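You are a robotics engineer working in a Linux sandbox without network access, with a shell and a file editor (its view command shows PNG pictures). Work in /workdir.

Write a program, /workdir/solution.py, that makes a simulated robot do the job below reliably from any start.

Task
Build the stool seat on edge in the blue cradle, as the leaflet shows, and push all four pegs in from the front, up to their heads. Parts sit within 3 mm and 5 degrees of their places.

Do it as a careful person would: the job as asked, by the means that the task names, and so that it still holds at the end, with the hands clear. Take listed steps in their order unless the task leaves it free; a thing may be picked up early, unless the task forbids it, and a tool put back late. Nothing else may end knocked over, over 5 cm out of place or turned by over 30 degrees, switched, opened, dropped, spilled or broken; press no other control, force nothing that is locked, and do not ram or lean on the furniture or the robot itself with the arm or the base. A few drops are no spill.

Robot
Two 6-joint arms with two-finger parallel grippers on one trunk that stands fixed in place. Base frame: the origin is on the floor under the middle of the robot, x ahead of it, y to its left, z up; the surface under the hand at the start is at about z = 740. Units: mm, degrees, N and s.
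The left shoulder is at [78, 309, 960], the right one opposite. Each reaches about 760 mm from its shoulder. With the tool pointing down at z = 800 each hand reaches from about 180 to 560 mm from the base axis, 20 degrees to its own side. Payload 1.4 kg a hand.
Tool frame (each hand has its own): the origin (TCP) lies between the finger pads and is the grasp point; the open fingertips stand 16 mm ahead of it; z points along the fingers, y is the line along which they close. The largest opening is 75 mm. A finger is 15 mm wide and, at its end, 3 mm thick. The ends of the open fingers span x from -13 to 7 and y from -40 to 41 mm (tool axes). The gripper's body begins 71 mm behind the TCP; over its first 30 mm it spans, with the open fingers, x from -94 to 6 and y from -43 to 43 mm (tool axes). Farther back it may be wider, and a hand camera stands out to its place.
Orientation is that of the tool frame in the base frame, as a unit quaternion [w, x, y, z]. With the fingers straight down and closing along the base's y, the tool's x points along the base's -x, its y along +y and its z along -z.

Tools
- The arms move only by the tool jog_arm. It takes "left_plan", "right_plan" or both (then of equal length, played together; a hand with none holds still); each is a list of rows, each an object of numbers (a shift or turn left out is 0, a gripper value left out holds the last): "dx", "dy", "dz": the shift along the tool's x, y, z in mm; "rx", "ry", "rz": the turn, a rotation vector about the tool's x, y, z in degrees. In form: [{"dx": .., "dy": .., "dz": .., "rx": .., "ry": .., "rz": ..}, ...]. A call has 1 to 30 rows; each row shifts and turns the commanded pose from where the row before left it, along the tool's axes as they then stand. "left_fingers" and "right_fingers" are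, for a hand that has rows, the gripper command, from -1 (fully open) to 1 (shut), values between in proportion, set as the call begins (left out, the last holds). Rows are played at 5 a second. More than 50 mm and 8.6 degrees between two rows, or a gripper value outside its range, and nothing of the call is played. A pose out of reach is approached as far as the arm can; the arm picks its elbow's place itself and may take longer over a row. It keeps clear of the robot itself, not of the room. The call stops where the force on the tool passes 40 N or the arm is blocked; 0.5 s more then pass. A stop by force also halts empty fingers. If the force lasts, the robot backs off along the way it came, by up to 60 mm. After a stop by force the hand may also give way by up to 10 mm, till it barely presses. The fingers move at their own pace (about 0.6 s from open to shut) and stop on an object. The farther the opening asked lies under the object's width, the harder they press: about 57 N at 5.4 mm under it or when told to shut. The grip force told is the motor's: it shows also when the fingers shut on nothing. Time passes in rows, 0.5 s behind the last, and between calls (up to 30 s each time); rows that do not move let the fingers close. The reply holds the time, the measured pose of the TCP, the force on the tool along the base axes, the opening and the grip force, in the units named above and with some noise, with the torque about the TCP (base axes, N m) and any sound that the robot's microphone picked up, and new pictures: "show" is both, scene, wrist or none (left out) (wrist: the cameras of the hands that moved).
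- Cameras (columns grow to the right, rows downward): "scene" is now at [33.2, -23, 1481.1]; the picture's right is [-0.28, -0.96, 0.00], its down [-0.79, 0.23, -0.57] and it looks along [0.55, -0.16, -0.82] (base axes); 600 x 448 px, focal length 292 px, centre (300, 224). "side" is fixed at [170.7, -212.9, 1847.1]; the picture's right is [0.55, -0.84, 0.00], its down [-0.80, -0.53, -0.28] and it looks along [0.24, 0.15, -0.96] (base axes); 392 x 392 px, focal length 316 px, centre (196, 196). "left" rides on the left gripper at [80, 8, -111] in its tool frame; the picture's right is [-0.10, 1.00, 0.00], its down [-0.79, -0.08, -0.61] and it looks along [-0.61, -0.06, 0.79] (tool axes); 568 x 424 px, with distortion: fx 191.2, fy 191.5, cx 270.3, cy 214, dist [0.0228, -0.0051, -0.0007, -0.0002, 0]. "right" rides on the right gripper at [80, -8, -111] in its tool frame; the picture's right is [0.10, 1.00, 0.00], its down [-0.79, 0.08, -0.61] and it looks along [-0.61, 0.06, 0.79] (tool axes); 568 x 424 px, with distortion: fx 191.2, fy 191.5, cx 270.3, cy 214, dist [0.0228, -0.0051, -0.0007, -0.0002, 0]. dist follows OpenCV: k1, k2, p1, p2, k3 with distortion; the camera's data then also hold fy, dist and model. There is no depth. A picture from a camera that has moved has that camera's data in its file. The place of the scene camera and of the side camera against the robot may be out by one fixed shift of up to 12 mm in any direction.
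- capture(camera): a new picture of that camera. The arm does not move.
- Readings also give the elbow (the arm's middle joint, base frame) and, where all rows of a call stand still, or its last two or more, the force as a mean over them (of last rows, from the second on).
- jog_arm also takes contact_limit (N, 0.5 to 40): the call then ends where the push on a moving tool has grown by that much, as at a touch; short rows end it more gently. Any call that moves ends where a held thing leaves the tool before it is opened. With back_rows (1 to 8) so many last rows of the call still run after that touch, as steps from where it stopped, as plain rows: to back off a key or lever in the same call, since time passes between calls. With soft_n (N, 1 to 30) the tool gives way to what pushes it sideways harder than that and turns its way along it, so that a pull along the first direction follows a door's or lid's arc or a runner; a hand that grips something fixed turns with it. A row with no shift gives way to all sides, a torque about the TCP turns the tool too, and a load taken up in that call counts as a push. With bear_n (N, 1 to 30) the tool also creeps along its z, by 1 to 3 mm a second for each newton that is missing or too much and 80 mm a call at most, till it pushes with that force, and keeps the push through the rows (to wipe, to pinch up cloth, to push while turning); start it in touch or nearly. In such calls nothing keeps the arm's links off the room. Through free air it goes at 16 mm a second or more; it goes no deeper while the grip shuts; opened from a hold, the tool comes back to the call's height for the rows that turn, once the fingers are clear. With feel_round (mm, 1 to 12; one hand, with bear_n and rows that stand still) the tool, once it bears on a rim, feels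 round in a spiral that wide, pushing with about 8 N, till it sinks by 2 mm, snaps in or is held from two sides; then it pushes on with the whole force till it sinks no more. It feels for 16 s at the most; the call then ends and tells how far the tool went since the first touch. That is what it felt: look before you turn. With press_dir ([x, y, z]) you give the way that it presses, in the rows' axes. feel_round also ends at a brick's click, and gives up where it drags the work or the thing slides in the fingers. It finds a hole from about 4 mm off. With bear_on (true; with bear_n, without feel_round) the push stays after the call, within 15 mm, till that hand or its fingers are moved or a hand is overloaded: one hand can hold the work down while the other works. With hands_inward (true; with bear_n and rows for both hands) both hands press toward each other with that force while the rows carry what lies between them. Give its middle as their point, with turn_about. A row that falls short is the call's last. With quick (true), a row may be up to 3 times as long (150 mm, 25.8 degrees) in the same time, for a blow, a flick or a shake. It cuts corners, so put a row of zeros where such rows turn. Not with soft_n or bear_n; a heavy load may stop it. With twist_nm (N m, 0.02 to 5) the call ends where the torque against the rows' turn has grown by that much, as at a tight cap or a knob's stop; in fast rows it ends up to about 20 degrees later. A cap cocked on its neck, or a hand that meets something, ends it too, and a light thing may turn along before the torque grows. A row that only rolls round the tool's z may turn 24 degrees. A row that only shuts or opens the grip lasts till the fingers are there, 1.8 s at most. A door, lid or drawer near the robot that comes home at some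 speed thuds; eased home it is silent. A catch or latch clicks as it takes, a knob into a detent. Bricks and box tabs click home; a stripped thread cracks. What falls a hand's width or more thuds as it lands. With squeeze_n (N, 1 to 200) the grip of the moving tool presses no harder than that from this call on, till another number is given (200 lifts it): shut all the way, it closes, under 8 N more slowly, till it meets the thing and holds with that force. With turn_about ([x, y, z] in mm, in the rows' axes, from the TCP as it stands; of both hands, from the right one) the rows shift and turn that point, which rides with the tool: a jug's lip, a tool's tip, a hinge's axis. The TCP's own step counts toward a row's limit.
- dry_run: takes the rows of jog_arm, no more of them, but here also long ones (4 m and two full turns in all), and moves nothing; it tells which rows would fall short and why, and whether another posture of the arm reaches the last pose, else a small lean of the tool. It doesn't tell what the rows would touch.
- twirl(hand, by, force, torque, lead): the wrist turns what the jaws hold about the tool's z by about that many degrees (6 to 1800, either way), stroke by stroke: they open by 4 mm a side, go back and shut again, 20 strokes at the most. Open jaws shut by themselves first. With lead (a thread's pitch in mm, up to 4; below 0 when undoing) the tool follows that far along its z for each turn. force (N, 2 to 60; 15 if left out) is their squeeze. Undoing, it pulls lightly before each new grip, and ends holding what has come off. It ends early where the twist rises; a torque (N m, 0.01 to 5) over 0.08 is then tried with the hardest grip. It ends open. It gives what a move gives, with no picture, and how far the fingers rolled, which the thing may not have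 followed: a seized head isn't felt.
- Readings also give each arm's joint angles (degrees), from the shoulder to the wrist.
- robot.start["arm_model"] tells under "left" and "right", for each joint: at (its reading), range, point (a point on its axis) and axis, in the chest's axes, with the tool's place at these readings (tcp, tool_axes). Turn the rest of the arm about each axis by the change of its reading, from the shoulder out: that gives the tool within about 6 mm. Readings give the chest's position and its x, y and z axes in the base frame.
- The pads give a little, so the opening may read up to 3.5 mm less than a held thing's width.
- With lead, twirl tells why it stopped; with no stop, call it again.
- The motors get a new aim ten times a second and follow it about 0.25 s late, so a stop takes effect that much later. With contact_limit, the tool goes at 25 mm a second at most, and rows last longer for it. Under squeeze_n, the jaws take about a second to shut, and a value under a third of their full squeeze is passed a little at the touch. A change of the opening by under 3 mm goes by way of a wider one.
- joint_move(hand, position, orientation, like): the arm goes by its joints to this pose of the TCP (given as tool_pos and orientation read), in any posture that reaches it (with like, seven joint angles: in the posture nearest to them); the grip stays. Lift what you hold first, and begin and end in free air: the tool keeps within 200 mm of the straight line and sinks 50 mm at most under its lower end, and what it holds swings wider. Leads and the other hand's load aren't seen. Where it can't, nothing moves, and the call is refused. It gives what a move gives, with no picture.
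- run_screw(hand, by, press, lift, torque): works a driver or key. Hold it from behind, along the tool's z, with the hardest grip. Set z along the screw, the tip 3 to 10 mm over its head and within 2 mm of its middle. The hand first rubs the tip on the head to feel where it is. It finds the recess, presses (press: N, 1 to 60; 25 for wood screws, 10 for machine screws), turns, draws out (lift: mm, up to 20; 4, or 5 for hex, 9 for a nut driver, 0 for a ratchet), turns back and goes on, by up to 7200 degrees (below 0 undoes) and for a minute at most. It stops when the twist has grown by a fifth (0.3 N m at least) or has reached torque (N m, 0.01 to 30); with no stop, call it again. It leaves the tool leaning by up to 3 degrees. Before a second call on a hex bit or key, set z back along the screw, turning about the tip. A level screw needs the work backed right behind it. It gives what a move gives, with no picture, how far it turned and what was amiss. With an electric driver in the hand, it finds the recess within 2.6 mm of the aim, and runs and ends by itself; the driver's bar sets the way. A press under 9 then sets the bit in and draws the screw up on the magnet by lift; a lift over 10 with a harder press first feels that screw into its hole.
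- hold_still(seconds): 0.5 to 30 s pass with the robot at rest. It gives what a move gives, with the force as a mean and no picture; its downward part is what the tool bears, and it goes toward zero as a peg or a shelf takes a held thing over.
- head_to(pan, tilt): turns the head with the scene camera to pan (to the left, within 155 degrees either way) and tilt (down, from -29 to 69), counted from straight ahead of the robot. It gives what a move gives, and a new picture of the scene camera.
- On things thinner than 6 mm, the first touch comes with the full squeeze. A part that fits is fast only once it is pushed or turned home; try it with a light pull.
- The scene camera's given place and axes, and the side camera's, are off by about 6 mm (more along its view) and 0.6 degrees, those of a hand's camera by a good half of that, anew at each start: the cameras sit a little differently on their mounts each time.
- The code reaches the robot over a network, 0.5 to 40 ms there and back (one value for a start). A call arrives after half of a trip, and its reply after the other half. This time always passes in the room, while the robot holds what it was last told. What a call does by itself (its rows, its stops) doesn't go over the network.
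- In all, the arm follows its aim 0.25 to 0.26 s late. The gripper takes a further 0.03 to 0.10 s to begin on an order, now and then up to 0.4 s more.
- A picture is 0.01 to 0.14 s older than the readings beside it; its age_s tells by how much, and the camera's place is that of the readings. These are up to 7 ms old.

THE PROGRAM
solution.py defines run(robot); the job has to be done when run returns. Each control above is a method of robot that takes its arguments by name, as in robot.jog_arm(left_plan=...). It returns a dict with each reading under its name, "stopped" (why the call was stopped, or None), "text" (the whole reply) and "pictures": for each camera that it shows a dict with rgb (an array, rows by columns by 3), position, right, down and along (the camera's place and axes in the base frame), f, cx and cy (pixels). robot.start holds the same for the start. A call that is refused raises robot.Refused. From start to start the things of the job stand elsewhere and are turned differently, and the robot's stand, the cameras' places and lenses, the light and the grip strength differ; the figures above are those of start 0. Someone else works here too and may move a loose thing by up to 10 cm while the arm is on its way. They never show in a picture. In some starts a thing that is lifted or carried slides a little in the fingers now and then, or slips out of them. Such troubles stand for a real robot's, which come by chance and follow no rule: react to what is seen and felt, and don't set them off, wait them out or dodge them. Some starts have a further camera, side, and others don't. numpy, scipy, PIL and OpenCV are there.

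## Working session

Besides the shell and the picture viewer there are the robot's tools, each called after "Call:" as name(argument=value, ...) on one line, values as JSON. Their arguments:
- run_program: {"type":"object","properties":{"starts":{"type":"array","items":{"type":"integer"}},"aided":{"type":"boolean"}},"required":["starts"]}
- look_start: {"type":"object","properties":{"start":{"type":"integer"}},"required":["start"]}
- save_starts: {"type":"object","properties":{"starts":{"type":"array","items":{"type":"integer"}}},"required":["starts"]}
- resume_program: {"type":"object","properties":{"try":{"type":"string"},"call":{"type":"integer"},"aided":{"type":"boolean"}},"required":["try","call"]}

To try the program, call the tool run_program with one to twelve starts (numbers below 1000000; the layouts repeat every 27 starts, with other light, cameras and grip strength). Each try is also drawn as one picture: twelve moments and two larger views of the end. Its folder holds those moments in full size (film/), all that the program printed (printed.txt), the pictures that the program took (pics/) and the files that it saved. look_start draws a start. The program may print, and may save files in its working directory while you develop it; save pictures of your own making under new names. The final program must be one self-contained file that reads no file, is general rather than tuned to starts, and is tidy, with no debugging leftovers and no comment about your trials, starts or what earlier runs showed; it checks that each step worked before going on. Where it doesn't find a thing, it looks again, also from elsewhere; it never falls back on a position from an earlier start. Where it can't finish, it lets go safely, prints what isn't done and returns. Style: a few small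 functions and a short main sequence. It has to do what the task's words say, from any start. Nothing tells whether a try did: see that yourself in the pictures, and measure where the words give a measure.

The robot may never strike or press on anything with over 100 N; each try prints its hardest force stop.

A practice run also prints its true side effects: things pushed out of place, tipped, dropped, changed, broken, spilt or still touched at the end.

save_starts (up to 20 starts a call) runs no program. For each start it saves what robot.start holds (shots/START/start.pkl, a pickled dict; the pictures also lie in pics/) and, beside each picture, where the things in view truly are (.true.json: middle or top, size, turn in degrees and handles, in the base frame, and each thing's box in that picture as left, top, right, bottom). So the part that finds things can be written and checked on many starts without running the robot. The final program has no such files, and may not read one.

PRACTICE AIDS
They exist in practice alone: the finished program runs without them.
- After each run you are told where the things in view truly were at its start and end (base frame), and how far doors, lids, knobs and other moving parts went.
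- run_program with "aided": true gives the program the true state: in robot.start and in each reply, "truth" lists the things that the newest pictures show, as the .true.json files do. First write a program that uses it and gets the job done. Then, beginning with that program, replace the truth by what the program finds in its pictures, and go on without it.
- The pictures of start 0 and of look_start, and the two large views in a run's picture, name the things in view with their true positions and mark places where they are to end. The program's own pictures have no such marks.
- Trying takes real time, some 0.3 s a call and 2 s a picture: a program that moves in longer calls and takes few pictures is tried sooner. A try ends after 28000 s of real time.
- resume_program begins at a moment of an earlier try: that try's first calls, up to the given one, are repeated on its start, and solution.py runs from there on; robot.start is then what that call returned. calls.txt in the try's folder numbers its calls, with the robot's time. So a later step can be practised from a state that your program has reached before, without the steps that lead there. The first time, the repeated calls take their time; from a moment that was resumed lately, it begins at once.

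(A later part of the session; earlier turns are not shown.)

```bash
cd /workdir; cat src/g_grasps.py src/h_steps.py
```

```text
# ---------------------------------------------------------------- choosing grasps

STANDBY = 20  # how far before its opening a part is first looked at
AWKWARD = 2.5  # a strain that is worth a hand-over


class Grasp:
    """A pose T of the tool in a part's axes, the width it holds and how little it is liked."""

    def __init__(self, T, width, cost):
        self.T, self.width, self.cost = T, width, cost


def leaning(back, up, lean):
    """The tool at a point of the x-z plane, closing along y, its fingers leaning from down toward +x."""
    return shift(-back, 0, up) @ turn(y=180 - lean)


GRASPS = {
    RAIL: [Grasp(side @ leaning(back, 21 - width / 2 - max(lean - 40, 0) / 10 if width > 24 else 5 - max(lean - 40, 0) / 10, lean), width,
                 abs(lean - 20) / 30 + abs(back - 5) / 30 + (width > 24))
           for side, width in ((turn(z=90), 24), (turn(y=90) @ turn(z=90), 30))
           for lean in (-20, 0, 20, 35, 48, 60, 70) for back in (-55, -20, 0, 20, 55)],
    SLAT: [Grasp(leaning(back, up - 109, lean), 54, abs(lean - 68) / 10 + abs(up - 86) / 20 + abs(back - 4) / 5)
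           for lean, up in ((68, 86), (63, 84), (68, 96), (74, 98)) for back in (4, 8, 12.5)],
    PEG: [Grasp(leaning(20.5, up, lean), 14, abs(lean - 45) / 8) for lean, up in ((45, 12), (38, 12.5), (52, 11))]
    + [Grasp(shift(x=-11.5) @ turn(z=heading) @ leaning(lean / 3.5, 12, lean), 14, 4) for heading, lean in ((0, 0), (0, 20), (180, 0), (180, 25), (180, 45))],
}


def way_in(part_T, grasp, shape):
    """The direction in which the open hand comes up to a part."""
    if shape is SLAT and abs(part_T[2, 2]) > .7:
        return (part_T @ grasp.T)[:3, 2]
    return -UP


def strain(room, T, offsets, width):
    """How awkward the tool's pose T is, together with these shifts of it; infinite where it can't be."""
    q, worst = None, 0
    for offset in [np.zeros(3), *offsets]:
        q = room.arm.reach(shift(*offset) @ T, q)
        gap = -1 if q is None else room.clearance(q, width, load=False)
        if gap < 0:
            return np.inf
        worst = max(worst, max(0, 25 - room.arm.leeway(q)) / 10 + max(0, 45 - q[2], q[2] - 140) / 10 + max(0, 3 - gap) / 3)
    return worst


def least(options):
    """The cheapest of some (cost, ...) options, or None if all are impossible."""
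    best = min(options, key=lambda option: option[0], default=None)
    return best if best and best[0] < np.inf else None


def stand_off(room, T, way, back, width):
    """A free pose about so far before T along the way; where the wrist is cramped, one that is higher and steeper."""
    poses = [shift(*back * (raised * UP - share * way)) @ T @ turn(y=raised * back / 3)
             for share, raised in ((1, 0), (.7, 0), (.7, .5), (.5, 0), (.5, .5))]
    best = least((strain(room, P, [], width) + number / 2, P) for number, P in enumerate(poses))


def picks(bench, part, arm, grasps):
    """For each grasp that can pick the part up: its strain and the fitting one of the part's like poses."""
    foot = apply(inv(bench.cradle.T) @ part.T, part.shape.points)[:, 2].min()
    room = Room(bench, arm, floor=min(BOARD, foot), alone=True)

    def effort(T, grasp):
        way = way_in(T, grasp, part.shape)
        cost = strain(room, T @ grasp.T, (-12 * way, 45 * UP), gape(grasp))
        return np.inf if cost < np.inf and stand_off(room, T @ grasp.T, way, 90, gape(grasp)) is None else cost

    found = {grasp: least((effort(T, grasp), T) for T in part.T @ SYMMETRIES[part.shape] if (T @ grasp.T)[2, 2] < -.15)
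             for grasp in grasps}
    return {grasp: best for grasp, best in found.items() if best}


def placings(bench, joint, arm, grasps, slack=0):
    """For each grasp that can put a part into the joint: its strain and the part's like pose there."""
    seat = bench.seat(joint)
    room = Room(bench, arm, more=[(joint.shape, seat)], floor=0, alone=True, slack=slack)
    back = -(joint.depth + STANDBY + 3 - slack) * bench.way(joint)
    found = {grasp: least((strain(room, seat @ S @ grasp.T, [back], grasp.width + 6), S)
                          for S in SYMMETRIES[joint.shape] if (seat @ S @ grasp.T)[2, 2] < -.15) for grasp in grasps}
    return {grasp: best for grasp, best in found.items() if best}


def costs(found):
    return {grasp: cost + grasp.cost for grasp, (cost, _) in found.items()}


def gape(grasp):
    return min(OPEN, max(48, grasp.width + 26))


def meeting(bench, shape, giver, gives, takes):
    """The best (cost, giver's grasp, taker's grasp, the part's pose, its like pose) for a hand-over."""
    options, taker = [], bench.other(giver)
    rooms = [Room(bench, arm, alone=True) for arm in (giver, taker)]
    pairs = [(gives[give] + takes[take], give, take, S) for give in gives for take in takes for S in SYMMETRIES[shape]
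             if hands_apart(giver, give.T, gape(give), taker, S @ take.T, gape(take))]
    for cost, give, take, S in sorted(pairs, key=lambda pair: pair[0])[:12]:
        for _ in range(40):
            pointing = turn(z=RNG.uniform(10, 70) * np.sign(-giver.pivots[0, 1])) @ turn(y=RNG.uniform(100, 170))
            T = shift(*RNG.uniform((330, -90, 960), (430, 90, 1100))) @ pointing @ turn(z=RNG.uniform(-120, 120)) @ inv(give.T)
            total = cost + strain(rooms[1], T @ S @ take.T, [-60 * (T @ S @ take.T)[:3, 2]], gape(take))
            if total < np.inf:
                options.append((total + strain(rooms[0], T @ give.T, [-50 * (T @ give.T)[:3, 2]], gape(give)), give, take, T, S))
    return least(options)


def hands_apart(a, A, width_a, b, B, width_b):
    """Whether two hands at these poses keep clear of each other."""
    one, two = a.hand_balls(width_a, A)[:, None], b.hand_balls(width_b, B)
    return (norm(one[..., :3] - two[:, :3], axis=2) - one[..., 3] - two[:, 3]).min() > 12


def vantage(bench, arm, points, sight, distance, more=()):
    """A tool pose from which the hand's camera has the points in plain view, about along the sight line."""
    spot, room, options = np.mean(points, 0), Room(bench, arm, more), []
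    heading = np.degrees(np.arctan2(*(spot - arm.pivots[0])[1::-1]))
    for _ in range(1500):
        R = turn(z=heading + RNG.normal() * 30) @ leaning(0, 0, RNG.uniform(-10, 100)) @ turn(z=RNG.normal() * 25)
        x, y, far = RNG.normal() * .3, RNG.uniform(-.7, -.1), RNG.uniform(1, 2)
        ray = (R @ arm.mount)[:3, :3] @ (x, y, 1) / norm((x, y, 1))
        T = shift(*spot - far * distance * ray - (R @ arm.mount)[:3, 3]) @ R
        options.append((4 * norm(ray - sight / norm(sight)) + 3 * (far - 1) + 1.5 * np.hypot(x, y + .35), T))
    other = bench.other(arm)
    blockers, best = bench.standing() + hand_bodies(other.T, other.width), (np.inf, None)
    for cost, T in sorted(options, key=lambda option: option[0]):
        if cost > best[0]:
            break
        q, camera = arm.reach(T), T @ arm.mount
        if q is not None and room.clearance(q, OPEN) > 20:
            x, y, z = apply(inv(camera), points).T
            lost = (np.abs(x) > 1.25 * z) | (np.abs(y) > z) | hidden(camera[:3, 3], points, blockers + hand_bodies(T, OPEN))
            best = least([best, (cost + strain(room, T, [], OPEN) + 6 * lost.mean(), T)]) or best
    return best[1]


# ---------------------------------------------------------------- looking round

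PARKED = np.array([-38, 4, 96, 78, 90, -30])


def park(bench, arm):
    """Folds an arm back beside the bench, where it is in the way of neither the other nor the head's sight."""
    if np.abs(arm.q - PARKED).max() > 12:
        arm.follow(Room(bench, arm).route(PARKED) if bench.cradle else np.linspace(arm.q, PARKED, 12)[1:])


def fit_mount(arm, picture):
    """Corrects the camera's place on the hand by where it sees the fingers."""
    view = View(picture)
    view.T = arm.mount
    fingers = Shape([], [((FINGER_OUTLINE + (0, arm.width / 2, 0)) * (1, s, 1), (1, 0, 0)) for s in SIDES], 1.5)
    fit = Fit(view, [(fingers, EYE)], arm.mount, spread(4, .3), guesses=400)
    if fit.quality > .55:
        arm.mount = inv(fit.move) @ arm.mount


def find_cradle(bench, view):
    """The pose in which a view shows the cradle, its front toward the robot; or None."""
    poses = candidates(view, CRADLE, EYE, [TABLE], lambda points: norm(points[:, :2], axis=1) < 900)[:3]
    poses = [T @ turn(z=180 * (T[:2, 0] @ T[:2, 3] < 0)) for T in poses] + ([bench.cradle.T] * 2 if bench.cradle else [])
    fits = [(Fit(view, [(CRADLE, T), *((joint.shape, T @ joint.T) for joint in bench.built)], T,
                 spread(6, 6, 8, .5, .5, 1.5)), T) for T in poses]
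    log('cradle', [round(fit.quality, 2) for fit, T in fits])  #dbg
    best = least((-fit.quality, fit.move @ T) for fit, T in fits if fit.quality > (.55 if bench.cradle else .62))


def overview(bench):
    """Turns the head till it sees the cradle. Gives that view, set right by the cradle."""
    pan, tilt = bench.robot.start['head pan, tilt']
    for aside, lower in ((0, 0), (-20, 5), (20, -5), (-60, 0), (60, 0)):
        view = View(bench.robot.head_to(pan=pan + aside, tilt=min(tilt + lower, 68))['pictures']['scene'])
        view.blockers = bench.hands()
        seen = find_cradle(bench, view)
        if seen is not None:
            x, y, _, _, _, yaw = untwist(seen)
            T = shift(x, y, TABLE) @ turn(z=yaw)
            if not bench.cradle or norm(untwist(inv(bench.cradle.T) @ T) * (1, 1, 1, 0, 0, 5)) > 30:
                bench.cradle = Part(CRADLE, T)
            view.T = bench.cradle.T @ inv(seen) @ view.T
            return view
    raise Setback('the cradle is not to be seen')


def study_cradle(bench, arm):
    """Calibrates an arm by looking at the cradle from several sides."""
    for height, lean, heading, roll in ((210, 25, 1, 0), (130, 45, .3, 25), (150, 30, .8, -40), (100, 55, .7, 0)):
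        towards = bench.cradle.T[:2, 3] - arm.pivots[0, :2]
        facing = shift(*bench.cradle.T[:3, 3]) @ turn(z=heading * np.degrees(np.arctan2(towards[1], towards[0])))
        T = next((T for back in (50, 90, 20, 130, 170, 210) for T in [facing @ leaning(back, height, lean) @ turn(z=roll)]
                  if strain(Room(bench, arm, floor=60), T, [], OPEN) < 2), None)
        if T is not None:
            travel(bench, arm, T)
            bench.view(arm)
    if not arm.errors.any():
        raise Setback(f'the {arm.name} camera does not find the cradle')


def look_at(bench, arm, points, sight, distance):
    """Takes a hand's camera to where it sees the points, if there is such a place."""
    if arm.width < OPEN - 5:
        arm.fingers(OPEN)
    for _ in range(2):
        T = vantage(bench, arm, points, sight, distance)
        with contextlib.suppress(Setback):
            if T is not None:
                travel(bench, arm, T)
                return True
    return False


def survey(bench):
    """Finds the loose parts anew: with the head, then with the hands' cameras, from further sides if need be."""
    for arm in bench.arms:
        park(bench, arm)
    views = [overview(bench)]
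    take_stock(bench, views)
    for number, (arm, y) in enumerate(zip(bench.arms * 3, (230, -310, 100, -150, 380, -420))):
        if number > (1 if bench.setbacks < 2 else 3) and not any(map(bench.missing, SYMMETRIES)):
            break
        park(bench, bench.other(arm))
        if not arm.errors.any():
            study_cradle(bench, arm)
        points = apply(bench.cradle.T, [(x, y + aside, 25) for x in (-120, 0, 120) for aside in (-100, -30, 30, 100)])
        if look_at(bench, arm, points, bench.cradle.T[:3, :3] @ (.35, RNG.normal() * .15 * (number > 1) + .2 * (y == 230), -1), 320):
            views.append(bench.view(arm))
        if number:
            take_stock(bench, views)
    bench.surveyed = True
    print('survey', len(views), *sorted(f"{'rsp'[[RAIL, SLAT, PEG].index(p.shape)]}{p.score:.2f}" for p in bench.loose))  #dbg


# ---------------------------------------------------------------- picking, handing over, laying down

def sight(bench, arm, part, wary=False):
    """Looks at a part that is to be picked; if wary, its edges alone don't prove that it is there."""
    view = bench.view(arm)
    found = bench.refit(view, part) and not (wary and likeness(bench, view, part)[0] < .12)
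    log('sight', found, round(likeness(bench, view, part)[0], 2), part.T[:3, 3], np.sqrt(np.diag(part.cov)))  #dbg
    if not found:
        raise Setback('the part is not where it was')


def close_on(bench, arm, part, grasp, way):
    """Brings the open hand round a part, guided by its camera, and shuts it."""
    arm.fingers(gape(grasp))
    part.cov = part.cov + resting(part.shape) * np.diag((1, 1, .1, .3, .3, 1))
    for back in (90, 40):
        T = stand_off(Room(bench, arm), part.T @ grasp.T, way, back, arm.width)
        if T is None:
            raise Setback('the part cannot be reached')
        travel(bench, arm, T)
        sight(bench, arm, part, wary=back > 50 and part.shape is not PEG)
    arm.way_out = -55 * way
    for _ in range(3):
        arm.settle(part.T @ grasp.T, way)
        sight(bench, arm, part)
        miss = untwist(inv(part.T @ grasp.T) @ arm.T)
        log('miss', miss.round(1))  #dbg
        if norm(miss[:3] * (1, .6, 1)) < 2.7 and norm(miss[3:]) < 2:
            break
    arm.fingers(0)
    if not -5 < arm.width - grasp.width < 2.5:
        raise Setback(f'the fingers closed to {arm.width:.0f} mm, not on the part')
    arm.held, arm.grip, arm.grip_cov = part, between_pads(inv(arm.T) @ part.T), spread(1.5, .6, 1.5, 2.5, 1, 1)


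def between_pads(grip):
    """A part's pose in the tool's axes once the pads have centred and squared it."""
    normal = grip[:3, np.argmax(np.abs(grip[1, :3]))]
    grip = turn(*np.degrees(np.cross(normal * np.sign(normal[1]), (0, 1, 0)))) @ grip
    return shift(y=-grip[1, 3]) @ grip


def track_load(bench, arm, view, doubt=0):
    """Corrects the pose of the part in a hand by a view; it may have slid in the fingers."""
    down = np.r_[arm.T[2, :3] * (1, 0, 1), 0, 0, 0] * min(12, arm.held.shape.size / 6)
    fit, slid = (PartFit(view, arm.held.shape, arm.T @ arm.grip, arm.T, arm.grip_cov + slip + doubt, bench.standing(), 400)
                 for slip in (spread(.4, .2, .4, .4, .7, .3), spread(3, 1, 3, 1.5, 7, 1.5) + np.outer(down, down)))
    if slid.weight > .7 * fit.weight and slid.quality > fit.quality + .06:
        fit = slid
    note(view, 'held' if fit is not slid else 'SLID', fit, [(arm.held.shape, fit.raw)], bench.standing())  #dbg
    if fit.found:
        arm.grip, arm.grip_cov = twist(fit.twist) @ arm.grip, fit.cov
    return fit.found


def pick(bench, arm, part, grasp, T):
    """Picks a part up; T is the one of its like poses that the grasp is meant for."""
    park(bench, bench.other(arm))
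    part.T = T
    close_on(bench, arm, part, grasp, way_in(T, grasp, part.shape))
    bench.loose.remove(part)
    arm.way_out = 45 * UP
    arm.leave()
    track_load(bench, arm, bench.view(arm))
    log('picked', untwist(arm.grip @ grasp.T).round(1))  #dbg


def let_go(arm, way_out):
    arm.held, arm.way_out = None, way_out
    arm.fingers(arm.width + 11)
    arm.leave()


def hand_over(bench, giver, take, T, like):
    """Holds the part out at T; the other hand takes it, and the first one lets go."""
    part, taker = giver.held, bench.other(giver)
    park(bench, taker)
    travel(bench, giver, T @ inv(giver.grip))
    track_load(bench, giver, bench.view(giver))
    part.T, part.cov, giver.held = giver.T @ giver.grip @ like, spread(3, 1.5), None
    bench.loose.append(part)
    try:
        close_on(bench, taker, part, take, (part.T @ take.T)[:3, 2])
    finally:
        bench.loose.remove(part)
        giver.held, giver.grip = part, inv(giver.T) @ part.T
    taker.way_out = None
    giver.held, giver.way_out = None, -50 * giver.T[:3, 2]
    giver.fingers(giver.width + 30)
    giver.leave()
    track_load(bench, taker, bench.view(taker))
    log('taken', untwist(taker.grip @ take.T).round(1))  #dbg
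    park(bench, giver)


def lay_down(bench, arm, fitting):
    """Lays the held part on the bench, if possible so that it can be picked up in one of the fitting grasps."""
    part, room, options = arm.held, Room(bench, arm, floor=0, alone=True, slack=4), []
    things = Room(bench, arm, floor=-50)
    rests = [rest for _, shape, rest in RESTS if shape is part.shape]
    for attempt in range(4000):
        drop = max(0, attempt / 40 - 50)  # for a grasp that keeps the part from being set right down
        place = shift(*RNG.uniform((-150, -330), (60, 330))) @ turn(z=RNG.uniform(0, 360)) @ rests[RNG.integers(len(rests))]
        x, y, _ = apply(place, part.shape.points).T
        bare = np.abs(y).max() < 135
        T = bench.cradle.T @ shift(z=drop + (1 if bare else BOARD)) @ place
        if x.min() < -175 or things.gap(with_radius(apply(T, part.shape.points[::5]), 0)) < 20:
            continue
        best = least((strain(room, T @ S @ inv(arm.grip), [45 * UP], arm.width + 12), T @ S)
                     for S in SYMMETRIES[part.shape] if (T @ S @ inv(arm.grip))[2, 2] < -.3)
        if best:
            again = [cost + fitting[hand][grasp] for hand in bench.arms
                     for grasp, (cost, _) in picks(bench, Part(part.shape, T), hand, fitting[hand]).items()]
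            options.append((best[0] + drop + 3 * (not bare) + min([20, *again]), best[1]))
        if len(options) > 40:
            break
    if not options:
        raise Setback('there is no room to lay the part down')
    T = least(options)[1]
    log('lay', least(options)[0], untwist(inv(bench.cradle.T) @ T))  #dbg
    park(bench, bench.other(arm))
    travel(bench, arm, shift(z=35) @ T @ inv(arm.grip))
    track_load(bench, arm, bench.view(arm))
    arm.way_out = 45 * UP
    arm.settle(T @ inv(arm.grip), -UP)
    part.T, part.cov = T, resting(part.shape)
    bench.loose.append(part)
    let_go(arm, 55 * UP)


def takings(shape, giver, taker, fitting):
    """The grasps in which to take a part over: those that fit the joint, or else such that it can be handed back."""
    if shape is PEG:
        return {}
    return fitting[taker] or {grasp: grasp.cost + 3 for grasp in GRASPS[shape] if any(
        hands_apart(taker, grasp.T, gape(grasp), giver, S @ last.T, gape(last)) for last in fitting[giver] for S in SYMMETRIES[shape])}


def best_pick(bench, shape, fitting):
    """The arm, part, grasp and like pose to pick with: straight for the joint, else for a hand-over, else anyhow."""
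    found = {(arm, part): picks(bench, part, arm, GRASPS[shape]) for arm in bench.arms for part in bench.loose if part.shape is shape}
    best = least((cost + fitting[arm][grasp], arm, part, grasp) for (arm, part), some in found.items()
                 for grasp, (cost, _) in some.items() if grasp in fitting[arm])
    if not best or best[0] > AWKWARD + 2:
        plans = {(arm, part): meeting(bench, shape, arm, costs(some), takings(shape, arm, bench.other(arm), fitting))
                 for (arm, part), some in found.items()}
        best = least([(plan[0], *key, plan[1]) for key, plan in plans.items() if plan] + [best or (np.inf,)])
    best = best or least((cost, *key, grasp) for key, some in found.items() for grasp, cost in costs(some).items())
    if not best:
        raise Setback('no such part is within reach')
    log('pick', round(best[0], 1), best[1].name, best[2].T[:3, 3], untwist(best[3].T))  #dbg
    return *best[1:], found[best[1:3]][best[3]][1]


def fetch(bench, joint):
    """Gets a part into a hand so that it can be put into the joint. Gives that arm."""
    shape = joint.shape
    fitting = {arm: costs(placings(bench, joint, arm, GRASPS[shape])) for arm in bench.arms}
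    for _ in range(5):
        if not bench.loads():
            if not bench.surveyed:
                survey(bench)
            pick(bench, *best_pick(bench, shape, fitting))
        arm = next(arm for arm in bench.arms if arm.held)
        held = Grasp(inv(arm.grip), arm.width, 0)
        placing = placings(bench, joint, arm, [held], slack=4)
        effort, like = placing.get(held, (np.inf, None))
        plan = effort > AWKWARD and meeting(bench, shape, arm, {held: 0}, takings(shape, arm, bench.other(arm), fitting))
        log('effort', round(effort, 1), plan and round(plan[0], 1))  #dbg
        if placing and not (plan and plan[0] < effort + 1):
            arm.grip = arm.grip @ inv(like)
            return arm
        if plan:
            hand_over(bench, arm, *plan[2:])
        else:
            lay_down(bench, arm, fitting)
    raise Setback('the part could not be got into a fitting grasp')
```

```bash
cd /workdir; cat src/i_joining.py src/f_finding.py; cat dev/dbg.py
```

```text
# ---------------------------------------------------------------- putting in

def watch(bench, joint, arm):
    """Takes a hand's camera to where it sees the joint well. Tells whether there is such a place."""
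    seat = bench.seat(joint)
    points = np.vstack([joint.tips - back * joint.axis for back in (joint.depth + 1, 40, 60)])
    if joint.shape is RAIL:
        sight = (1, 0, .15 if joint is TOP else -.6)
        return look_at(bench, arm, apply(seat, points - (13, 0, 0)), seat[:3, :3] @ sight, 190)
    side = np.sign(apply(inv(seat), arm.pivots[0])[1])
    return look_at(bench, arm, apply(seat, points), seat[:3, :3] @ (.5, -side, -.4), 160)


def view_work(bench, joint, arm):
    """A new view from a hand's camera, and how the parts that a joint goes into have swayed, if they show."""
    bench.sway = EYE
    view = bench.view(arm, steady=TOP not in joint.hosts)
    if not joint.hosts:
        return view, EYE
    A = adjoint(inv(arm.T) @ bench.seat(BOTTOM))
    play = spread(.7, .7, .2, .1, 2.5 if TOP in joint.hosts else 1 if joint is TOP else .5, .3)
    fit = bench.fit(view, joint.hosts, arm.T, arm.doubt() + A @ play @ A.T)
    return view, fit.move if fit.found else None


def observe(bench, joint, arm, eyes):
    """Looks at the held part and at what it is to go into; gives how far it has to go, and how far it is off."""
    looks = [(eye, *view_work(bench, joint, eye)) for eye in eyes]
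    sways, seen = [sway for _, _, sway in looks if sway is not None], False
    if not sways:
        raise Setback('the work is not to be seen in its place')
    bench.sway = sways[0]
    for eye, view, sway in looks:
        if eye is arm:
            seen |= track_load(bench, arm, view)
        elif sway is not None:
            view.T = bench.sway @ inv(sway) @ view.T
            seen |= track_load(bench, arm, view, arm.doubt() + spread(1.2, .6))
        log('    ', eye.name[0], untwist(inv(bench.seat(joint)) @ arm.T @ arm.grip).round(1), np.round(bench.offset(joint, arm.T @ arm.grip), 1), 'sway', None if sway is None else untwist(inv(bench.cradle.T @ joint.T) @ sway @ bench.cradle.T @ joint.T).round(1)[[0, 1, 2, 4]])  #dbg
    if not seen:
        raise Setback('the part is not to be seen in the hand')
    return bench.offset(joint, arm.T @ arm.grip)


def short_of(bench, joint, arm, togo):
    """The pose of the tool that leaves its part so far short of the seat."""
    return bench.seat(joint) @ shift(*-togo * joint.axis) @ inv(arm.grip)


def line_up(bench, joint, arm, eyes):
    """Brings the held part's leading end to rest right before its opening; gives how far it has to go."""
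    for attempt in range(7):
        arm.settle(short_of(bench, joint, arm, joint.depth + 6), bench.way(joint))
        togo, aside = observe(bench, joint, arm, eyes)
        if aside < 1 + attempt / 5:
            return togo
    raise Setback('the part cannot be lined up')


def push_in(bench, joint, arm, eyes, togo):
    """Pushes the held part in, step by step, till that is enough or it goes no further."""
    stalls, force = 0, 0 if TOP in joint.hosts else 1.5 if joint in PEGS else 2.5
    for _ in range(12):
        arm.advance(short_of(bench, joint, arm, max(togo - 8, joint.enough - 4)))
        if stalls and force:
            arm.shove(stalls * force * bench.way(joint), apply(arm.T @ arm.grip, joint.tips.mean(0)))
        before, (togo, aside) = togo, observe(bench, joint, arm, eyes)
        stalls = stalls + 1 if before - togo < 1.5 else 0
        log('  push', round(togo, 1), stalls, truth_near(bench, joint))  #dbg
        missed = togo > joint.depth - 1.2 and (stalls or aside > 2.2)
        stuck = stalls > (0 if togo < joint.caught - 3 else 2) or norm(untwist(bench.sway)[3:]) > 3.5
        if togo < joint.enough or missed or stuck:
            break
    return togo


def gauge(bench, joint, eye):
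    """Measures how far the part in a joint has yet to go. Tells whether it is there; None if the work doesn't show."""
    view, sway = view_work(bench, joint, eye)
    if sway is None:
        return None
    bench.sway, along = sway, np.r_[joint.axis, 0, 0, 0]
    play, others = spread(.35, .3 + 60 / joint.shape.size) + 25 * np.outer(along, along), bench.standing(joint)
    poses = [bench.seat(joint) @ shift(*-togo * joint.axis) for togo in (0, max(bench.built[joint], 8))]
    fit = max((PartFit(view, joint.shape, T, T @ shift(*.6 * joint.tips.mean(0)), play, others) for T in poses),
              key=lambda fit: fit.quality)
    note(view, 'gauge', fit, [(joint.shape, fit.raw)], others)  #dbg
    if fit.found and along @ fit.cov @ along < 1:
        bench.built[joint] = bench.offset(joint, fit.T)[0]
    log('  gauge', eye.name, round(bench.offset(joint, fit.T)[0], 1), 'sd', np.sqrt(along @ fit.cov @ along).round(2), untwist(inv(bench.seat(joint)) @ fit.T).round(1), truth_near(bench, joint))  #dbg
    bench.sway = EYE
    return bool(fit.found)


def insert(bench, joint):
    """Fetches a part, lines it up, pushes it into the joint and lets go."""
    arm = fetch(bench, joint)
    other = bench.other(arm)
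    park(bench, other)
    travel(bench, arm, short_of(bench, joint, arm, joint.depth + STANDBY))
    eyes = [arm]
    if joint is not BOTTOM and watch(bench, joint, other):
        eyes = [other] if joint is TOP else [arm, other]
    arm.way_out = -35 * bench.way(joint)
    observe(bench, joint, arm, eyes)
    for _ in range(4):
        togo = push_in(bench, joint, arm, eyes, line_up(bench, joint, arm, eyes))
        if togo < joint.caught:
            bench.built[joint] = max(togo, 2 * joint.home)
            let_go(arm, -60 * arm.T[:3, 2] if joint in SLATS else -50 * bench.way(joint))
            return gauge(bench, joint, eyes[-1])
    raise Setback('the part did not go in')


def prodding(bench, joint):
    """The arm and the tool's pose that set the shut fingertips on the part's back, when it is home."""
    back = {PEG: (-22.5, 0, 0), SLAT: (0, 0, 109), RAIL: (0, RNG.choice(SIDES) * PITCH / 2, 15)}[joint.shape]
    spot, corner = bench.seat(joint) @ shift(*back), shift(12 if joint.shape is PEG else -7, 0, -16)
    poses = [(abs(heading) / 20 + abs(lean - 55) / 10, spot @ turn(z=heading) @ leaning(0, 0, lean) @ corner)
             for heading in (0, -20, 20) for lean in (55, 48, 62)]
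    rooms = [Room(bench, arm, floor=0, but=[joint], alone=True) for arm in bench.arms]
    best = least((cost + strain(room, T, [-45 * bench.way(joint)], 0) + norm((room.arm.T - T)[:3, 3]) / 200, room.arm, T)
                 for room in rooms for cost, T in poses)
    if not best:
        raise Setback('no hand reaches the part')
    return best[1:]


def press_home(bench, joint):
    """Presses a part that stands proud home with the fingertips, while the other hand watches."""
    arm, T = prodding(bench, joint)
    eye, way, beyond = bench.other(arm), bench.way(joint), 4
    park(bench, eye)
    arm.fingers(0)
    travel(bench, arm, shift(*-(bench.built[joint] + 25) * way) @ T)
    sway = view_work(bench, joint, arm)[1]
    T = T if sway is None else sway @ T
    eye = eye if watch(bench, joint, eye) else arm
    if not gauge(bench, joint, eye) and not (there := gauge(bench, joint, arm)):
        if there is not None:
            del bench.built[joint]
        raise Setback('the part is not to be seen in its joint')
    for _ in range(6):
        if bench.built[joint] <= joint.home:
            return
        arm.settle(shift(*-(bench.built[joint] + 6) * way) @ T, way)
        arm.way_out = -(25 + beyond) * way
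        arm.advance(shift(*beyond * way) @ T)
        arm.leave()
        gauge(bench, joint, eye)
        beyond = min(beyond + bench.built[joint] + 2, 22)
    if bench.built[joint] > joint.home:
        raise Setback('the part does not go home')


# ---------------------------------------------------------------- the job

PATIENCE = 20  # setbacks


def back_off(bench):
    """After a setback: notes what the hands still hold and takes them clear."""
    bench.sway, bench.surveyed = EYE, False
    for arm in bench.arms:
        with contextlib.suppress(Setback):
            if arm.held:
                arm.fingers(0)
        if arm.width < EMPTY:
            arm.held = None
        with contextlib.suppress(Setback):
            if not arm.held and arm.way_out is not None:
                arm.fingers(arm.width + 20)
            arm.leave()


def unfinished(bench):
    return [joint for joint in JOINTS if bench.built.get(joint, np.inf) > joint.home]


def build(bench):
    """Works through the joints in their order, and goes on after setbacks."""
    while unfinished(bench) and bench.setbacks < PATIENCE:
        joint = unfinished(bench)[0]
        try:
            if not bench.cradle:
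                survey(bench)
            log('##', joint.name, bench.built.get(joint))  #dbg
            snap(bench)  #dbg
            (press_home if joint in bench.built else insert)(bench, joint)
            print(short(joint), f'{bench.built[joint]:.1f}', end='; ')  #dbg
        except (Setback, bench.robot.Refused) as why:
            print(f'{joint.name}: {why}')
            log('!!', traceback.format_exc()[-900:])  #dbg
            bench.setbacks += 1
            back_off(bench)


def finish(bench):
    """Lays down what is still held, takes the hands clear and tells what isn't done."""
    for arm in bench.arms * 3:
        with contextlib.suppress(Setback, bench.robot.Refused):
            if arm.held:
                lay_down(bench, arm, dict.fromkeys(bench.arms, {}))
    for arm in bench.arms:
        with contextlib.suppress(Setback, bench.robot.Refused):
            if arm.held:
                let_go(arm, 50 * UP)
            park(bench, arm)
    left = ', '.join(joint.name for joint in unfinished(bench))
    print(f'Not done: {left}.' if left else 'The seat is built and all four pegs are home.')


def run(robot):
    bench = Bench(robot)
    for arm in bench.arms:
        fit_mount(arm, robot.start['pictures'][arm.name])
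    build(bench)
    finish(bench)


# ---------------------------------------------------------------- finding things

TABLE = 740
# Each kind of part: what is seen of it at rest, and its pose over the surface.
RESTS = [(SLAT, STORED_SLAT, shift(z=110)), (SLAT, SLAT, shift(z=7) @ turn(y=90)),
         (RAIL, RAIL, shift(z=15)), (RAIL, RAIL, shift(z=12) @ turn(y=90)), (PEG, PEG, shift(z=7))]
# The tint of each thing, and how much that varies with the light.
TINTS = {CRADLE: ((-.1, -.16, -.55), (.16, .16, .6)), RAIL: ((.12, .31, -.22), (.18, .2, .45)),
         SLAT: ((.15, .25, -.38), (.13, .16, .45)), PEG: ((.42, .52, -.55), (.18, .2, .55))}
TINTS[STORED_SLAT] = TINTS[SLAT]


def resemblance(view, shape, pixels, along, weights, inner):
    """How well outlines, lengthwise and crosswise alike, and the tint within them match the picture."""
    way = np.exp(2j * np.angle(along))
    share = .5 + .5 * np.cos(np.angle(way) - np.angle((weights * way).sum(-1, keepdims=True)))
    match = view.frames(pixels) * (view.at(view.grain, pixels) * way.conj()).real
    lengthwise, crosswise = ((w * match).sum(-1) / (w.sum(-1) + 1e-9) for w in (weights * share, weights * (1 - share)))
    tint, width = TINTS[shape]
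    off = (((view.at(view.tint, inner) - tint) / width) ** 2).sum(-1)
    return np.sqrt(lengthwise.clip(0) * (crosswise + .1).clip(0) * (view.frames(inner) / (1 + off ** 3)).mean(-1))


def likeness(bench, view, part):
    """How much the view shows the part where it is thought to be, and how much of it should show."""
    others, inner = bench.standing(part) + bench.loads(), apply(part.T, part.shape.core)
    _, pixels, normals, weights = outline(view, [(part.shape, part.T)], others)
    inner = inner[~hidden(view.T[:3, 3], inner, others + view.blockers)]
    if not len(inner):
        return 0, 1e-3
    score = resemblance(view, part.shape, pixels, normals @ (1j, -1), weights, view.project(inner))
    return score * (len(inner) / len(part.shape.core)) ** .4, weights.sum() + 1e-3


def placed(points, places):
    """The points, laid down at each of some places (x, y, z, turn in radians)."""
    flat = points[..., :2] @ (1, 1j) * np.exp(1j * places[:, 3:]) + places[:, :1] + 1j * places[:, 1:2]
    return np.stack([flat.real, flat.imag, points[..., 2] + places[:, 2:3]], -1)


def guess_places(view, points, steps, levels, count=200000):
    """Places that put one of these level edge points on an edge in the picture."""
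    eye, pixels = view.T[:3, 3], np.argwhere(np.abs(view.grain) > .4)[:, ::-1]
    along = np.exp(.5j * np.angle(view.at(view.grain, pixels)))
    i, k, z = RNG.integers(len(pixels), size=count), RNG.integers(len(points), size=count), RNG.choice(levels, count)
    a, b = ((eye[:2] + ray[:, :2] * ((points[k, 2] + z - eye[2]) / ray[:, 2].clip(None, -1e-3))[:, None]) @ (1, 1j)
            for ray in (view.rays(pixels + step)[i] for step in (0, np.c_[along.real, along.imag])))
    yaw = np.angle((b - a) * RNG.choice(SIDES, count) / (steps[k, :2] @ (1, 1j)))
    flat = a - points[k, :2] @ (1, 1j) * np.exp(1j * yaw)
    return np.c_[flat.real, flat.imag, z, yaw]


def candidates(view, shape, rest, levels, possible):
    """The few poses in which a shape at rest looks most like something in the view."""
    points, steps, faces = apply(rest, shape.points), shape.steps @ rest[:3, :3].T, shape.faces @ inv(rest)

    def rate(places, some):
        eye = placed((view.T[:3, 3] - places[:, :3])[:, None], places * (0, 0, 0, -1))[:, 0]
        facing = (np.einsum('nk,sfk->nsf', eye, faces[some, :, :3]) + faces[some, :, 3] > 0).any(2)
        a, b, inner = (view.project(placed(p, places)) for p in (points[some], (points + steps)[some], apply(rest, shape.core)))
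        return resemblance(view, shape, a, (b - a) @ (1, 1j), facing * norm(b - a, axis=2), inner)

    upper = (np.abs(steps[:, 2]) < .01) & (faces[..., 2] > .5).any(1)
    places = guess_places(view, points[upper], steps[upper], levels)
    places = places[possible(places[:, :3])][:40000]
    for samples, jitter in ((60, 4), (150, 2), (300, 0)):
        some = RNG.choice(len(points), samples)
        scores = np.concatenate([rate(places[i:i + 4000], some) for i in range(0, len(places), 4000)] + [[]])
        places = places[np.argsort(-scores)[:(scores > .1).sum()]]
        places = places[np.sort(np.unique(places // (8, 8, 99, .3), axis=0, return_index=True)[1])][:250]
        places = np.vstack([places, *(places + jitter * RNG.normal(size=places.shape) * (1, 1, 0, 1 / shape.size)
                                      for _ in range(9 * (jitter > 0)))])
    apart = [p for i, p in enumerate(places) if (norm(places[:i, :2] - p[:2], axis=1) > 15).all()]
    return [shift(*p[:3]) @ turn(z=np.degrees(p[3])) @ rest for p in apart[:7]]


def resting(shape):
    """The covariance of the pose of a part that has only been glimpsed at rest."""
    return spread(5, 5, 4, *[1.5 if shape is RAIL else .7] * 2, 1.5 + 120 / shape.size)


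class Sighting(Part):
    """Something that might be a loose part of some kind."""

    def __init__(self, kind, shape, T):
        super().__init__(shape, T, resting(shape))
        self.kind, self.fitted = kind, {}

    def support(self, bench, views):
        """Its likeness in the views, best and mean alike, and the part as the most telling view shows it."""
        for view in views:
            if view not in self.fitted:
                self.fitted[view] = Part(self.shape, self.T, self.cov + spread(2, .5))
                bench.refit(view, self.fitted[view])
        scores, weights = np.transpose([likeness(bench, view, self.fitted[view]) for view in views])
        return (scores.max() + np.average(scores, weights=weights)) / 2, self.fitted[views[np.argmax(scores * weights)]]


def sightings(bench, view):
    """Whatever in a view might be a loose part."""
    def on_bench(points):
        x, y, z = apply(inv(bench.cradle.T), points).T
        over_cradle = (np.abs(x) < 70) & (np.abs(y) < 140)
        return (x > -200) & (x < np.where(np.abs(y) < 230, 170, 240)) & (np.abs(y) < 560) & ((z > BOARD + 5) == over_cradle)

    found = [Sighting(kind, shape, T) for kind, shape, rest in RESTS
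             if bench.needs(kind) and (kind is not PEG or view.T[2, 3] < TABLE + 550)
             for T in candidates(view, shape, rest, TABLE + np.array([BOARD, BOARD, 20]), on_bench)]
    for sighting in found:
        bench.refit(view, sighting)
    return [sighting for sighting in found if likeness(bench, view, sighting)[0] > .2]


def take_stock(bench, views):
    """Takes those sightings for the loose parts that all views bear out best, and that don't overlap."""
    bench.sockets = [socket for socket in bench.sockets if all(norm((part.T - socket.T)[:3, 3]) > 25 for part in bench.loose)]
    bench.loose, options = [], []
    for view in views:
        view.sightings = sightings(bench, view) if view.sightings is None else view.sightings
        options += view.sightings
    while True:
        taken = bench.bodies([bench.cradle, *bench.built, *bench.loose])
        options = [option for option in options if bench.missing(option.kind) > 0 and not any(
            shape.holds(apply(inv(T) @ option.T, option.shape.core)).any() for shape, T in taken)]
        best = least((-score - .2 * (option.shape is STORED_SLAT), option, part) for option in options
                     for score, part in [option.support(bench, views)] if score > .31)
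        if not best:
            return
        _, option, part = best
        options.remove(option)
        bench.loose.append(Part(option.kind, part.T, part.cov))
        bench.loose[-1].score = -best[0] - .2 * (part.shape is STORED_SLAT)  #dbg
        if option.shape is STORED_SLAT:
            bench.sockets.append(Part(SOCKET, part.T))
import sys,pickle,os,time,atexit,traceback
np.set_printoptions(suppress=True,precision=2,linewidth=200)
DBG=dict(n=0,log=[],verbose=True)
def note(view,what,fit,bodies,others):
    if what=='part' and sys._getframe(2).f_code.co_name in('sightings','support'): return
    if not hasattr(view,'im'):
        DBG['n']+=1;view.n=DBG['n'];view.lines=0
        view.im=(255*cv2.resize(view.image[...,::-1],None,fx=2.5,fy=2.5,interpolation=cv2.INTER_CUBIC).clip(0,1)**.85).astype(np.uint8)
    nm={id(s):n for n,s in dict(RAIL=RAIL,SLAT=SLAT,PEG=PEG,CRADLE=CRADLE,SOCKET=SOCKET,PALM=PALM,F0=FINGERS[0],F1=FINGERS[1]).items()};enc=lambda B:[(nm.get(id(s)),T) for s,T in B]
    a=getattr(view,'arm',None)
    rec=dict(n=view.n,what=what,T=view.T,focal=view.focal,centre=view.centre,dist=view.distortion,bodies=enc(bodies),others=enc(others),blockers=enc(view.blockers),q=fit.quality,w=fit.weight,twist=fit.twist,cov=fit.cov)
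    if view.lines==0: rec['jpg']=cv2.imencode('.png',view.raw)[1]
    if a: rec.update(arm=a.name,reading=a.reading,side=a.side,aim=a.aim,mount=a.mount,load=a.held is not None)
    rec['truth']=DBG.get('truth')
    pickle.dump(rec,open('views.pkl','ab'))
    if what=='near': bodies=bodies[:0] or bodies
    col=dict(fixed=(0,255,0),part=(255,0,255),held=(255,0,0)).get(what,(0,0,255))
    for u in outline(view,bodies,others)[1]: cv2.circle(view.im,tuple(np.round(((u+.5)*2.5-.5)*16).astype(int)),12,col,-1,cv2.LINE_AA,4)
    t=f'{what} q{fit.quality:.2f} w{fit.weight:.0f} {fit.twist.round(1)}'
    cv2.putText(view.im,f'{view.n} '+t,(8,view.im.shape[0]-12-24*view.lines),0,.7,col,2);view.lines+=1
    os.makedirs('ov',exist_ok=True);cv2.imwrite(f'ov/{view.n:03d}.jpg',view.im,[1,90])
    open('fits.txt','a').write(f'{view.n} {t}\n')
def jlog(a,path,run,free):
    e=a.q-path[-1];J=a.chain(a.q)[2]
    pickle.dump(dict(arm=a.name,q=a.q,lead=a.aim-a.reading,side=a.side,run=run,free=free,e=e,n=len(path),last=path[-1]-path[-2] if len(path)>1 else 0*e,load=a.held is not None,J=J,T=a.T,f=a.robot.last[a.name+'_ft_force'],m=a.robot.last[a.name+'_torque']),open('joints.pkl','ab'))
    open('fits.txt','a').write(f'     {a.name[0]} e={e.round(2)} side={a.side.astype(int)} run={run.round(1)} -> {(a.T[:3,:3]@(J@e)[:3]).round(1)}\n')
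class Spy:
    def __init__(s,r): s.r=r;s.start=r.start;s.Refused=r.Refused;s.n=0;s.last=r.start
    def __getattr__(s,k):
        f=getattr(s.r,k)
        def g(**a):
            o=f(**a);s.n+=1;s.last=o;DBG['truth']=[(t['name'],t['centre'],t['yaw'],t['tilt']) for t in o.get('truth') or []]
            open('fits.txt','a').write(f'  call {s.n} {k} t={o.get("t")} {o.get("stopped") or ""} {[x for x in o if "sound" in x or "reach" in x or "hear" in x]} w={o.get("left_width")},{o.get("right_width")} {[o[x] for x in o if "sound" in x] or ""}\n')
            return o
        return g
def log(*a): print(*a,file=open('fits.txt','a'))
def snap(bench):
    r=bench.robot
    for o in [bench]+bench.arms: o.robot=None
    names={id(j):i for i,j in enumerate(JOINTS)};sh={id(s):n for n,s in dict(RAIL=RAIL,SLAT=SLAT,PEG=PEG,CRADLE=CRADLE,SOCKET=SOCKET).items()}
    class P(pickle.Pickler):
        def persistent_id(s,o): return ('J',names[id(o)]) if id(o) in names else ('S',sh[id(o)]) if id(o) in sh else ('C',o.__name__) if o is Bench or o is Arm or o is Part else None
    P(open(f'snap_{r.n}.pkl','wb')).dump(bench)
    for o in [bench]+bench.arms: o.robot=r
    log('SNAP call',r.n)
def unsnap(f,robot):
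    class U(pickle.Unpickler):
        def persistent_load(s,k): return JOINTS[k[1]] if k[0]=='J' else globals()[k[1]]
    b=U(open(f,'rb')).load()
    for o in [b]+b.arms: o.robot=robot
    return b
def truth_near(b,j):
    C=b.cradle.T;out=[]
    for n,c,yaw,tilt in DBG.get('truth') or []:
        k=n.split()[-1];l=apply(inv(C),c)
        if any(dict(rail=RAIL,slat=SLAT,peg=PEG).get(k) is x.shape and norm(l-x.T[:3,3])<45 for x in [j]+j.hosts[:1]): out.append(f'{k}{l.round().astype(int)}{tilt}')
    return ' '.join(out)

plain_run=run
def run(robot): plain_run(Spy(robot))
PATIENCE=6
def short(j): return ''.join(w[0] for w in j.name.split() if w not in('of','the'))
```

```bash
cd /workdir; ls runs | tail -20; for s in 54 59 62 63; do echo == $s; grep -nE "^sight|^pick|^##|Setback|^taken|^effort" runs/032_start$s/fits.txt | grep -B4 "not where it was" | cut -c1-170 | head -24; done
```

```text
031_start39
031_start41
031_start42
031_start43
031_start44
031_start45
031_start47
031_start48
031_start50
031_start51
031_start53
031_start56
032_start54
032_start55
032_start56
032_start58
032_start59
032_start61
032_start62
032_start63
== 54
1167:sight True 0.56 [ 488.21 -489.84  764.84] [0.76 0.31 0.41 0.21 0.09 0.05]
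1175:picked [ 0.5 -0.2 -1.1 -0.2  0.2 -0. ]
1176:effort inf 2.2
1189:sight False 0.0 [ 348.9     2.75 1076.45] [5.83 5.83 3.26 1.71 1.71 2.94]
1206:    raise Setback('the part is not where it was')
1207:<run_path>.Setback: the part is not where it was
1210:## top rail None
1212:effort inf 2.5
1227:sight False 0.04 [407.65  33.09 977.72] [3.84 1.67 2.34 1.18 0.44 1.92]
1244:    raise Setback('the part is not where it was')
1245:<run_path>.Setback: the part is not where it was
== 59
1407:sight True 0.47 [ 487.93 -421.04  764.22] [0.86 0.17 0.47 0.25 0.12 0.06]
1415:picked [-0.4 -0.1 -0.9 -0.1 -0.2  0.1]
1416:effort inf 2.2
1430:sight False 0.08 [399.28  34.06 986.87] [0.86 1.68 1.37 0.7  0.48 0.42]
1447:    raise Setback('the part is not where it was')
1448:<run_path>.Setback: the part is not where it was
1451:## top rail None
1453:effort inf 2.2
1468:sight False 0.05 [329.06  18.34 997.24] [3.67 1.77 2.2  1.18 0.72 1.74]
1485:    raise Setback('the part is not where it was')
1486:<run_path>.Setback: the part is not where it was
1489:## top rail None
1491:effort inf 2.2
1507:sight False 0.09 [ 384.32   61.9  1083.23] [0.88 1.26 0.88 0.33 0.37 0.39]
1524:    raise Setback('the part is not where it was')
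1525:<run_path>.Setback: the part is not where it was
== 62
1087:sight True 0.28 [ 527.78 -347.23  761.5 ] [0.58 0.11 0.44 0.6  0.08 0.04]
1095:picked [ 1.2 -0.  -0.6  0.1  0.2  0.2]
1096:effort inf 3.0
1108:sight False 0.08 [ 395.95    1.97 1062.74] [5.83 5.83 3.26 1.71 1.71 2.94]
1125:    raise Setback('the part is not where it was')
1126:<run_path>.Setback: the part is not where it was
== 63
503:## top rail None
505:pick 4.1 right [ 502.05 -344.4   767.16] [  -0.    -20.      5.   -116.4   116.4    20.53]
514:sight True 0.78 [ 503.84 -342.1   764.81] [0.82 0.24 1.15 0.93 0.21 0.05]
520:sight False 0.0 [ 503.84 -342.1   764.81] [0.82 0.24 1.15 0.93 0.21 0.05]
537:    raise Setback('the part is not where it was')
538:<run_path>.Setback: the part is not where it was
```

```bash
cd /workdir; cat tmp/lg.sh tmp/pu.sh tmp/sn.py; cat dev/build.py; ls dev; ls -la runs/032_start59 | head -40
```

```text
#!/bin/bash
# lg.sh RUN [from-pattern] [n]  : condensed log
grep -v "^  call\|^     [lr] e=\|^[0-9]* part\|^    [ ~(a-z].*[a-z(]*(.*)$\|^ *File\|^ *[~^]*$\|^SNAP\|Traceback" /workdir/runs/$1/fits.txt | awk -v p="$2" '$0~p{f=1} f' | awk '/^[0-9]+ (fixed|near|held|SLID|gauge) /{ if($1!=n){printf "%s%s",(n?"\n":""),$1;n=$1}; printf " %s%s/%s",substr($2,1,1),substr($3,2),substr($4,2); next} {gsub(/  +/," ");printf " |%s",$0}' | cut -c1-${4:-230} | head -${3:-60}; echo
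#!/bin/bash
# pu.sh RUN pattern : push history only
awk -v p="$2" '/^##/{f=($0~p); if(f) print $0} f&&/^picked|^taken|^  push|Setback:|^  gauge|^     [lr] \[/{gsub(/  +/," ");gsub(/\[ /,"["); if($0~/^ [lr] \[/){sub(/ sway.*/,"");last=cur;cur=$0; o=o $0; n++; if(n==2){pend=o;o="";n=0; if(held!="") print "   " held; held=pend}} else if($0~/^ push/){print "  P" held $0; held=""} else {if(held!="")print "   " held; held="";print}}' /workdir/runs/$1/fits.txt | cut -c1-${3:-170}
import sys,glob;sys.path[:0]=['/workdir/dev','/workdir/tmp']
from lib import *
exec(open('/workdir/dev/dbg.py').read())
def load(run,n): return unsnap(f'/workdir/runs/{run}/snap_{n}.pkl',None)
def show(b):
    print(' cradle',untwist(b.cradle.T).round(1),[f"{'rsp'[[RAIL,SLAT,PEG].index(p.shape)]}{p.score:.2f}{p.T[:3,3].round().astype(int)}{'U' if p.T[2,2]>.9 else ''}" for p in b.loose],'sock',[p.T[:2,3].round().astype(int).tolist() for p in b.sockets])
if __name__=='__main__':
    for n in sorted(int(f.split('_')[-1][:-4]) for f in glob.glob(f'/workdir/runs/{sys.argv[1]}/snap*')):
        if len(sys.argv)<3 or n>=int(sys.argv[2]): print(n,end='');show(load(sys.argv[1],n))
import glob,sys
src=''.join(open(f).read() for f in sorted(glob.glob('/workdir/src/[a-y]_*.py')))
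if len(sys.argv)>1 and sys.argv[1]=='final':
    src=''.join(l for l in src.splitlines(True) if not l.rstrip().endswith('#dbg'))
    open('/workdir/solution.py','w').write(src)
else:
    open('/workdir/dev/lib.py','w').write(src)
    open('/workdir/solution.py','w').write(src+''.join('\n'+open('/workdir/dev/'+f+'.py').read() for f in sys.argv[1:]))
__pycache__
base0.py
base1.py
base2.py
build.py
dbg.py
fake.py
geo0.py
kin0.py
lib.py
replay.py
trk.py
vis0.py
x1.py
x2.py
x3.py
x4.py
x5.py
x6.py
x7.py
x8.py
x9.py
xs.py
total 2256
drwxr-xr-x  3 agent agent    4096 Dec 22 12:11 .
drwxr-xr-x 82 agent agent    4096 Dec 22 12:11 ..
-rw-r--r--  1 agent agent    8402 Jan  1  1970 calls.txt
-rw-r--r--  1 agent agent 1609183 Jan  1  1970 film.png
-rw-r--r--  1 agent agent   91009 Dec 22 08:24 fits.txt
-rw-r--r--  1 agent agent  201523 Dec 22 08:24 joints.pkl
drwxr-xr-x  2 agent agent    4096 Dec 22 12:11 ov
-rw-r--r--  1 agent agent     488 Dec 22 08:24 printed.txt
-rw-r--r--  1 agent agent   28095 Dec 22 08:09 snap_135.pkl
-rw-r--r--  1 agent agent   28102 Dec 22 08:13 snap_213.pkl
-rw-r--r--  1 agent agent   28243 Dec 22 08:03 snap_23.pkl
-rw-r--r--  1 agent agent   28102 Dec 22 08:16 snap_289.pkl
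-rw-r--r--  1 agent agent   28102 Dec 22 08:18 snap_338.pkl
-rw-r--r--  1 agent agent   27727 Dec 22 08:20 snap_369.pkl
-rw-r--r--  1 agent agent   27654 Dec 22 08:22 snap_403.pkl
-rw-r--r--  1 agent agent   27654 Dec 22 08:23 snap_411.pkl
-rw-r--r--  1 agent agent   28346 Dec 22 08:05 snap_56.pkl
-rw-r--r--  1 agent agent   27981 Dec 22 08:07 snap_97.pkl
-rw-r--r--  1 agent agent   82623 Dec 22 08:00 solution.py
```

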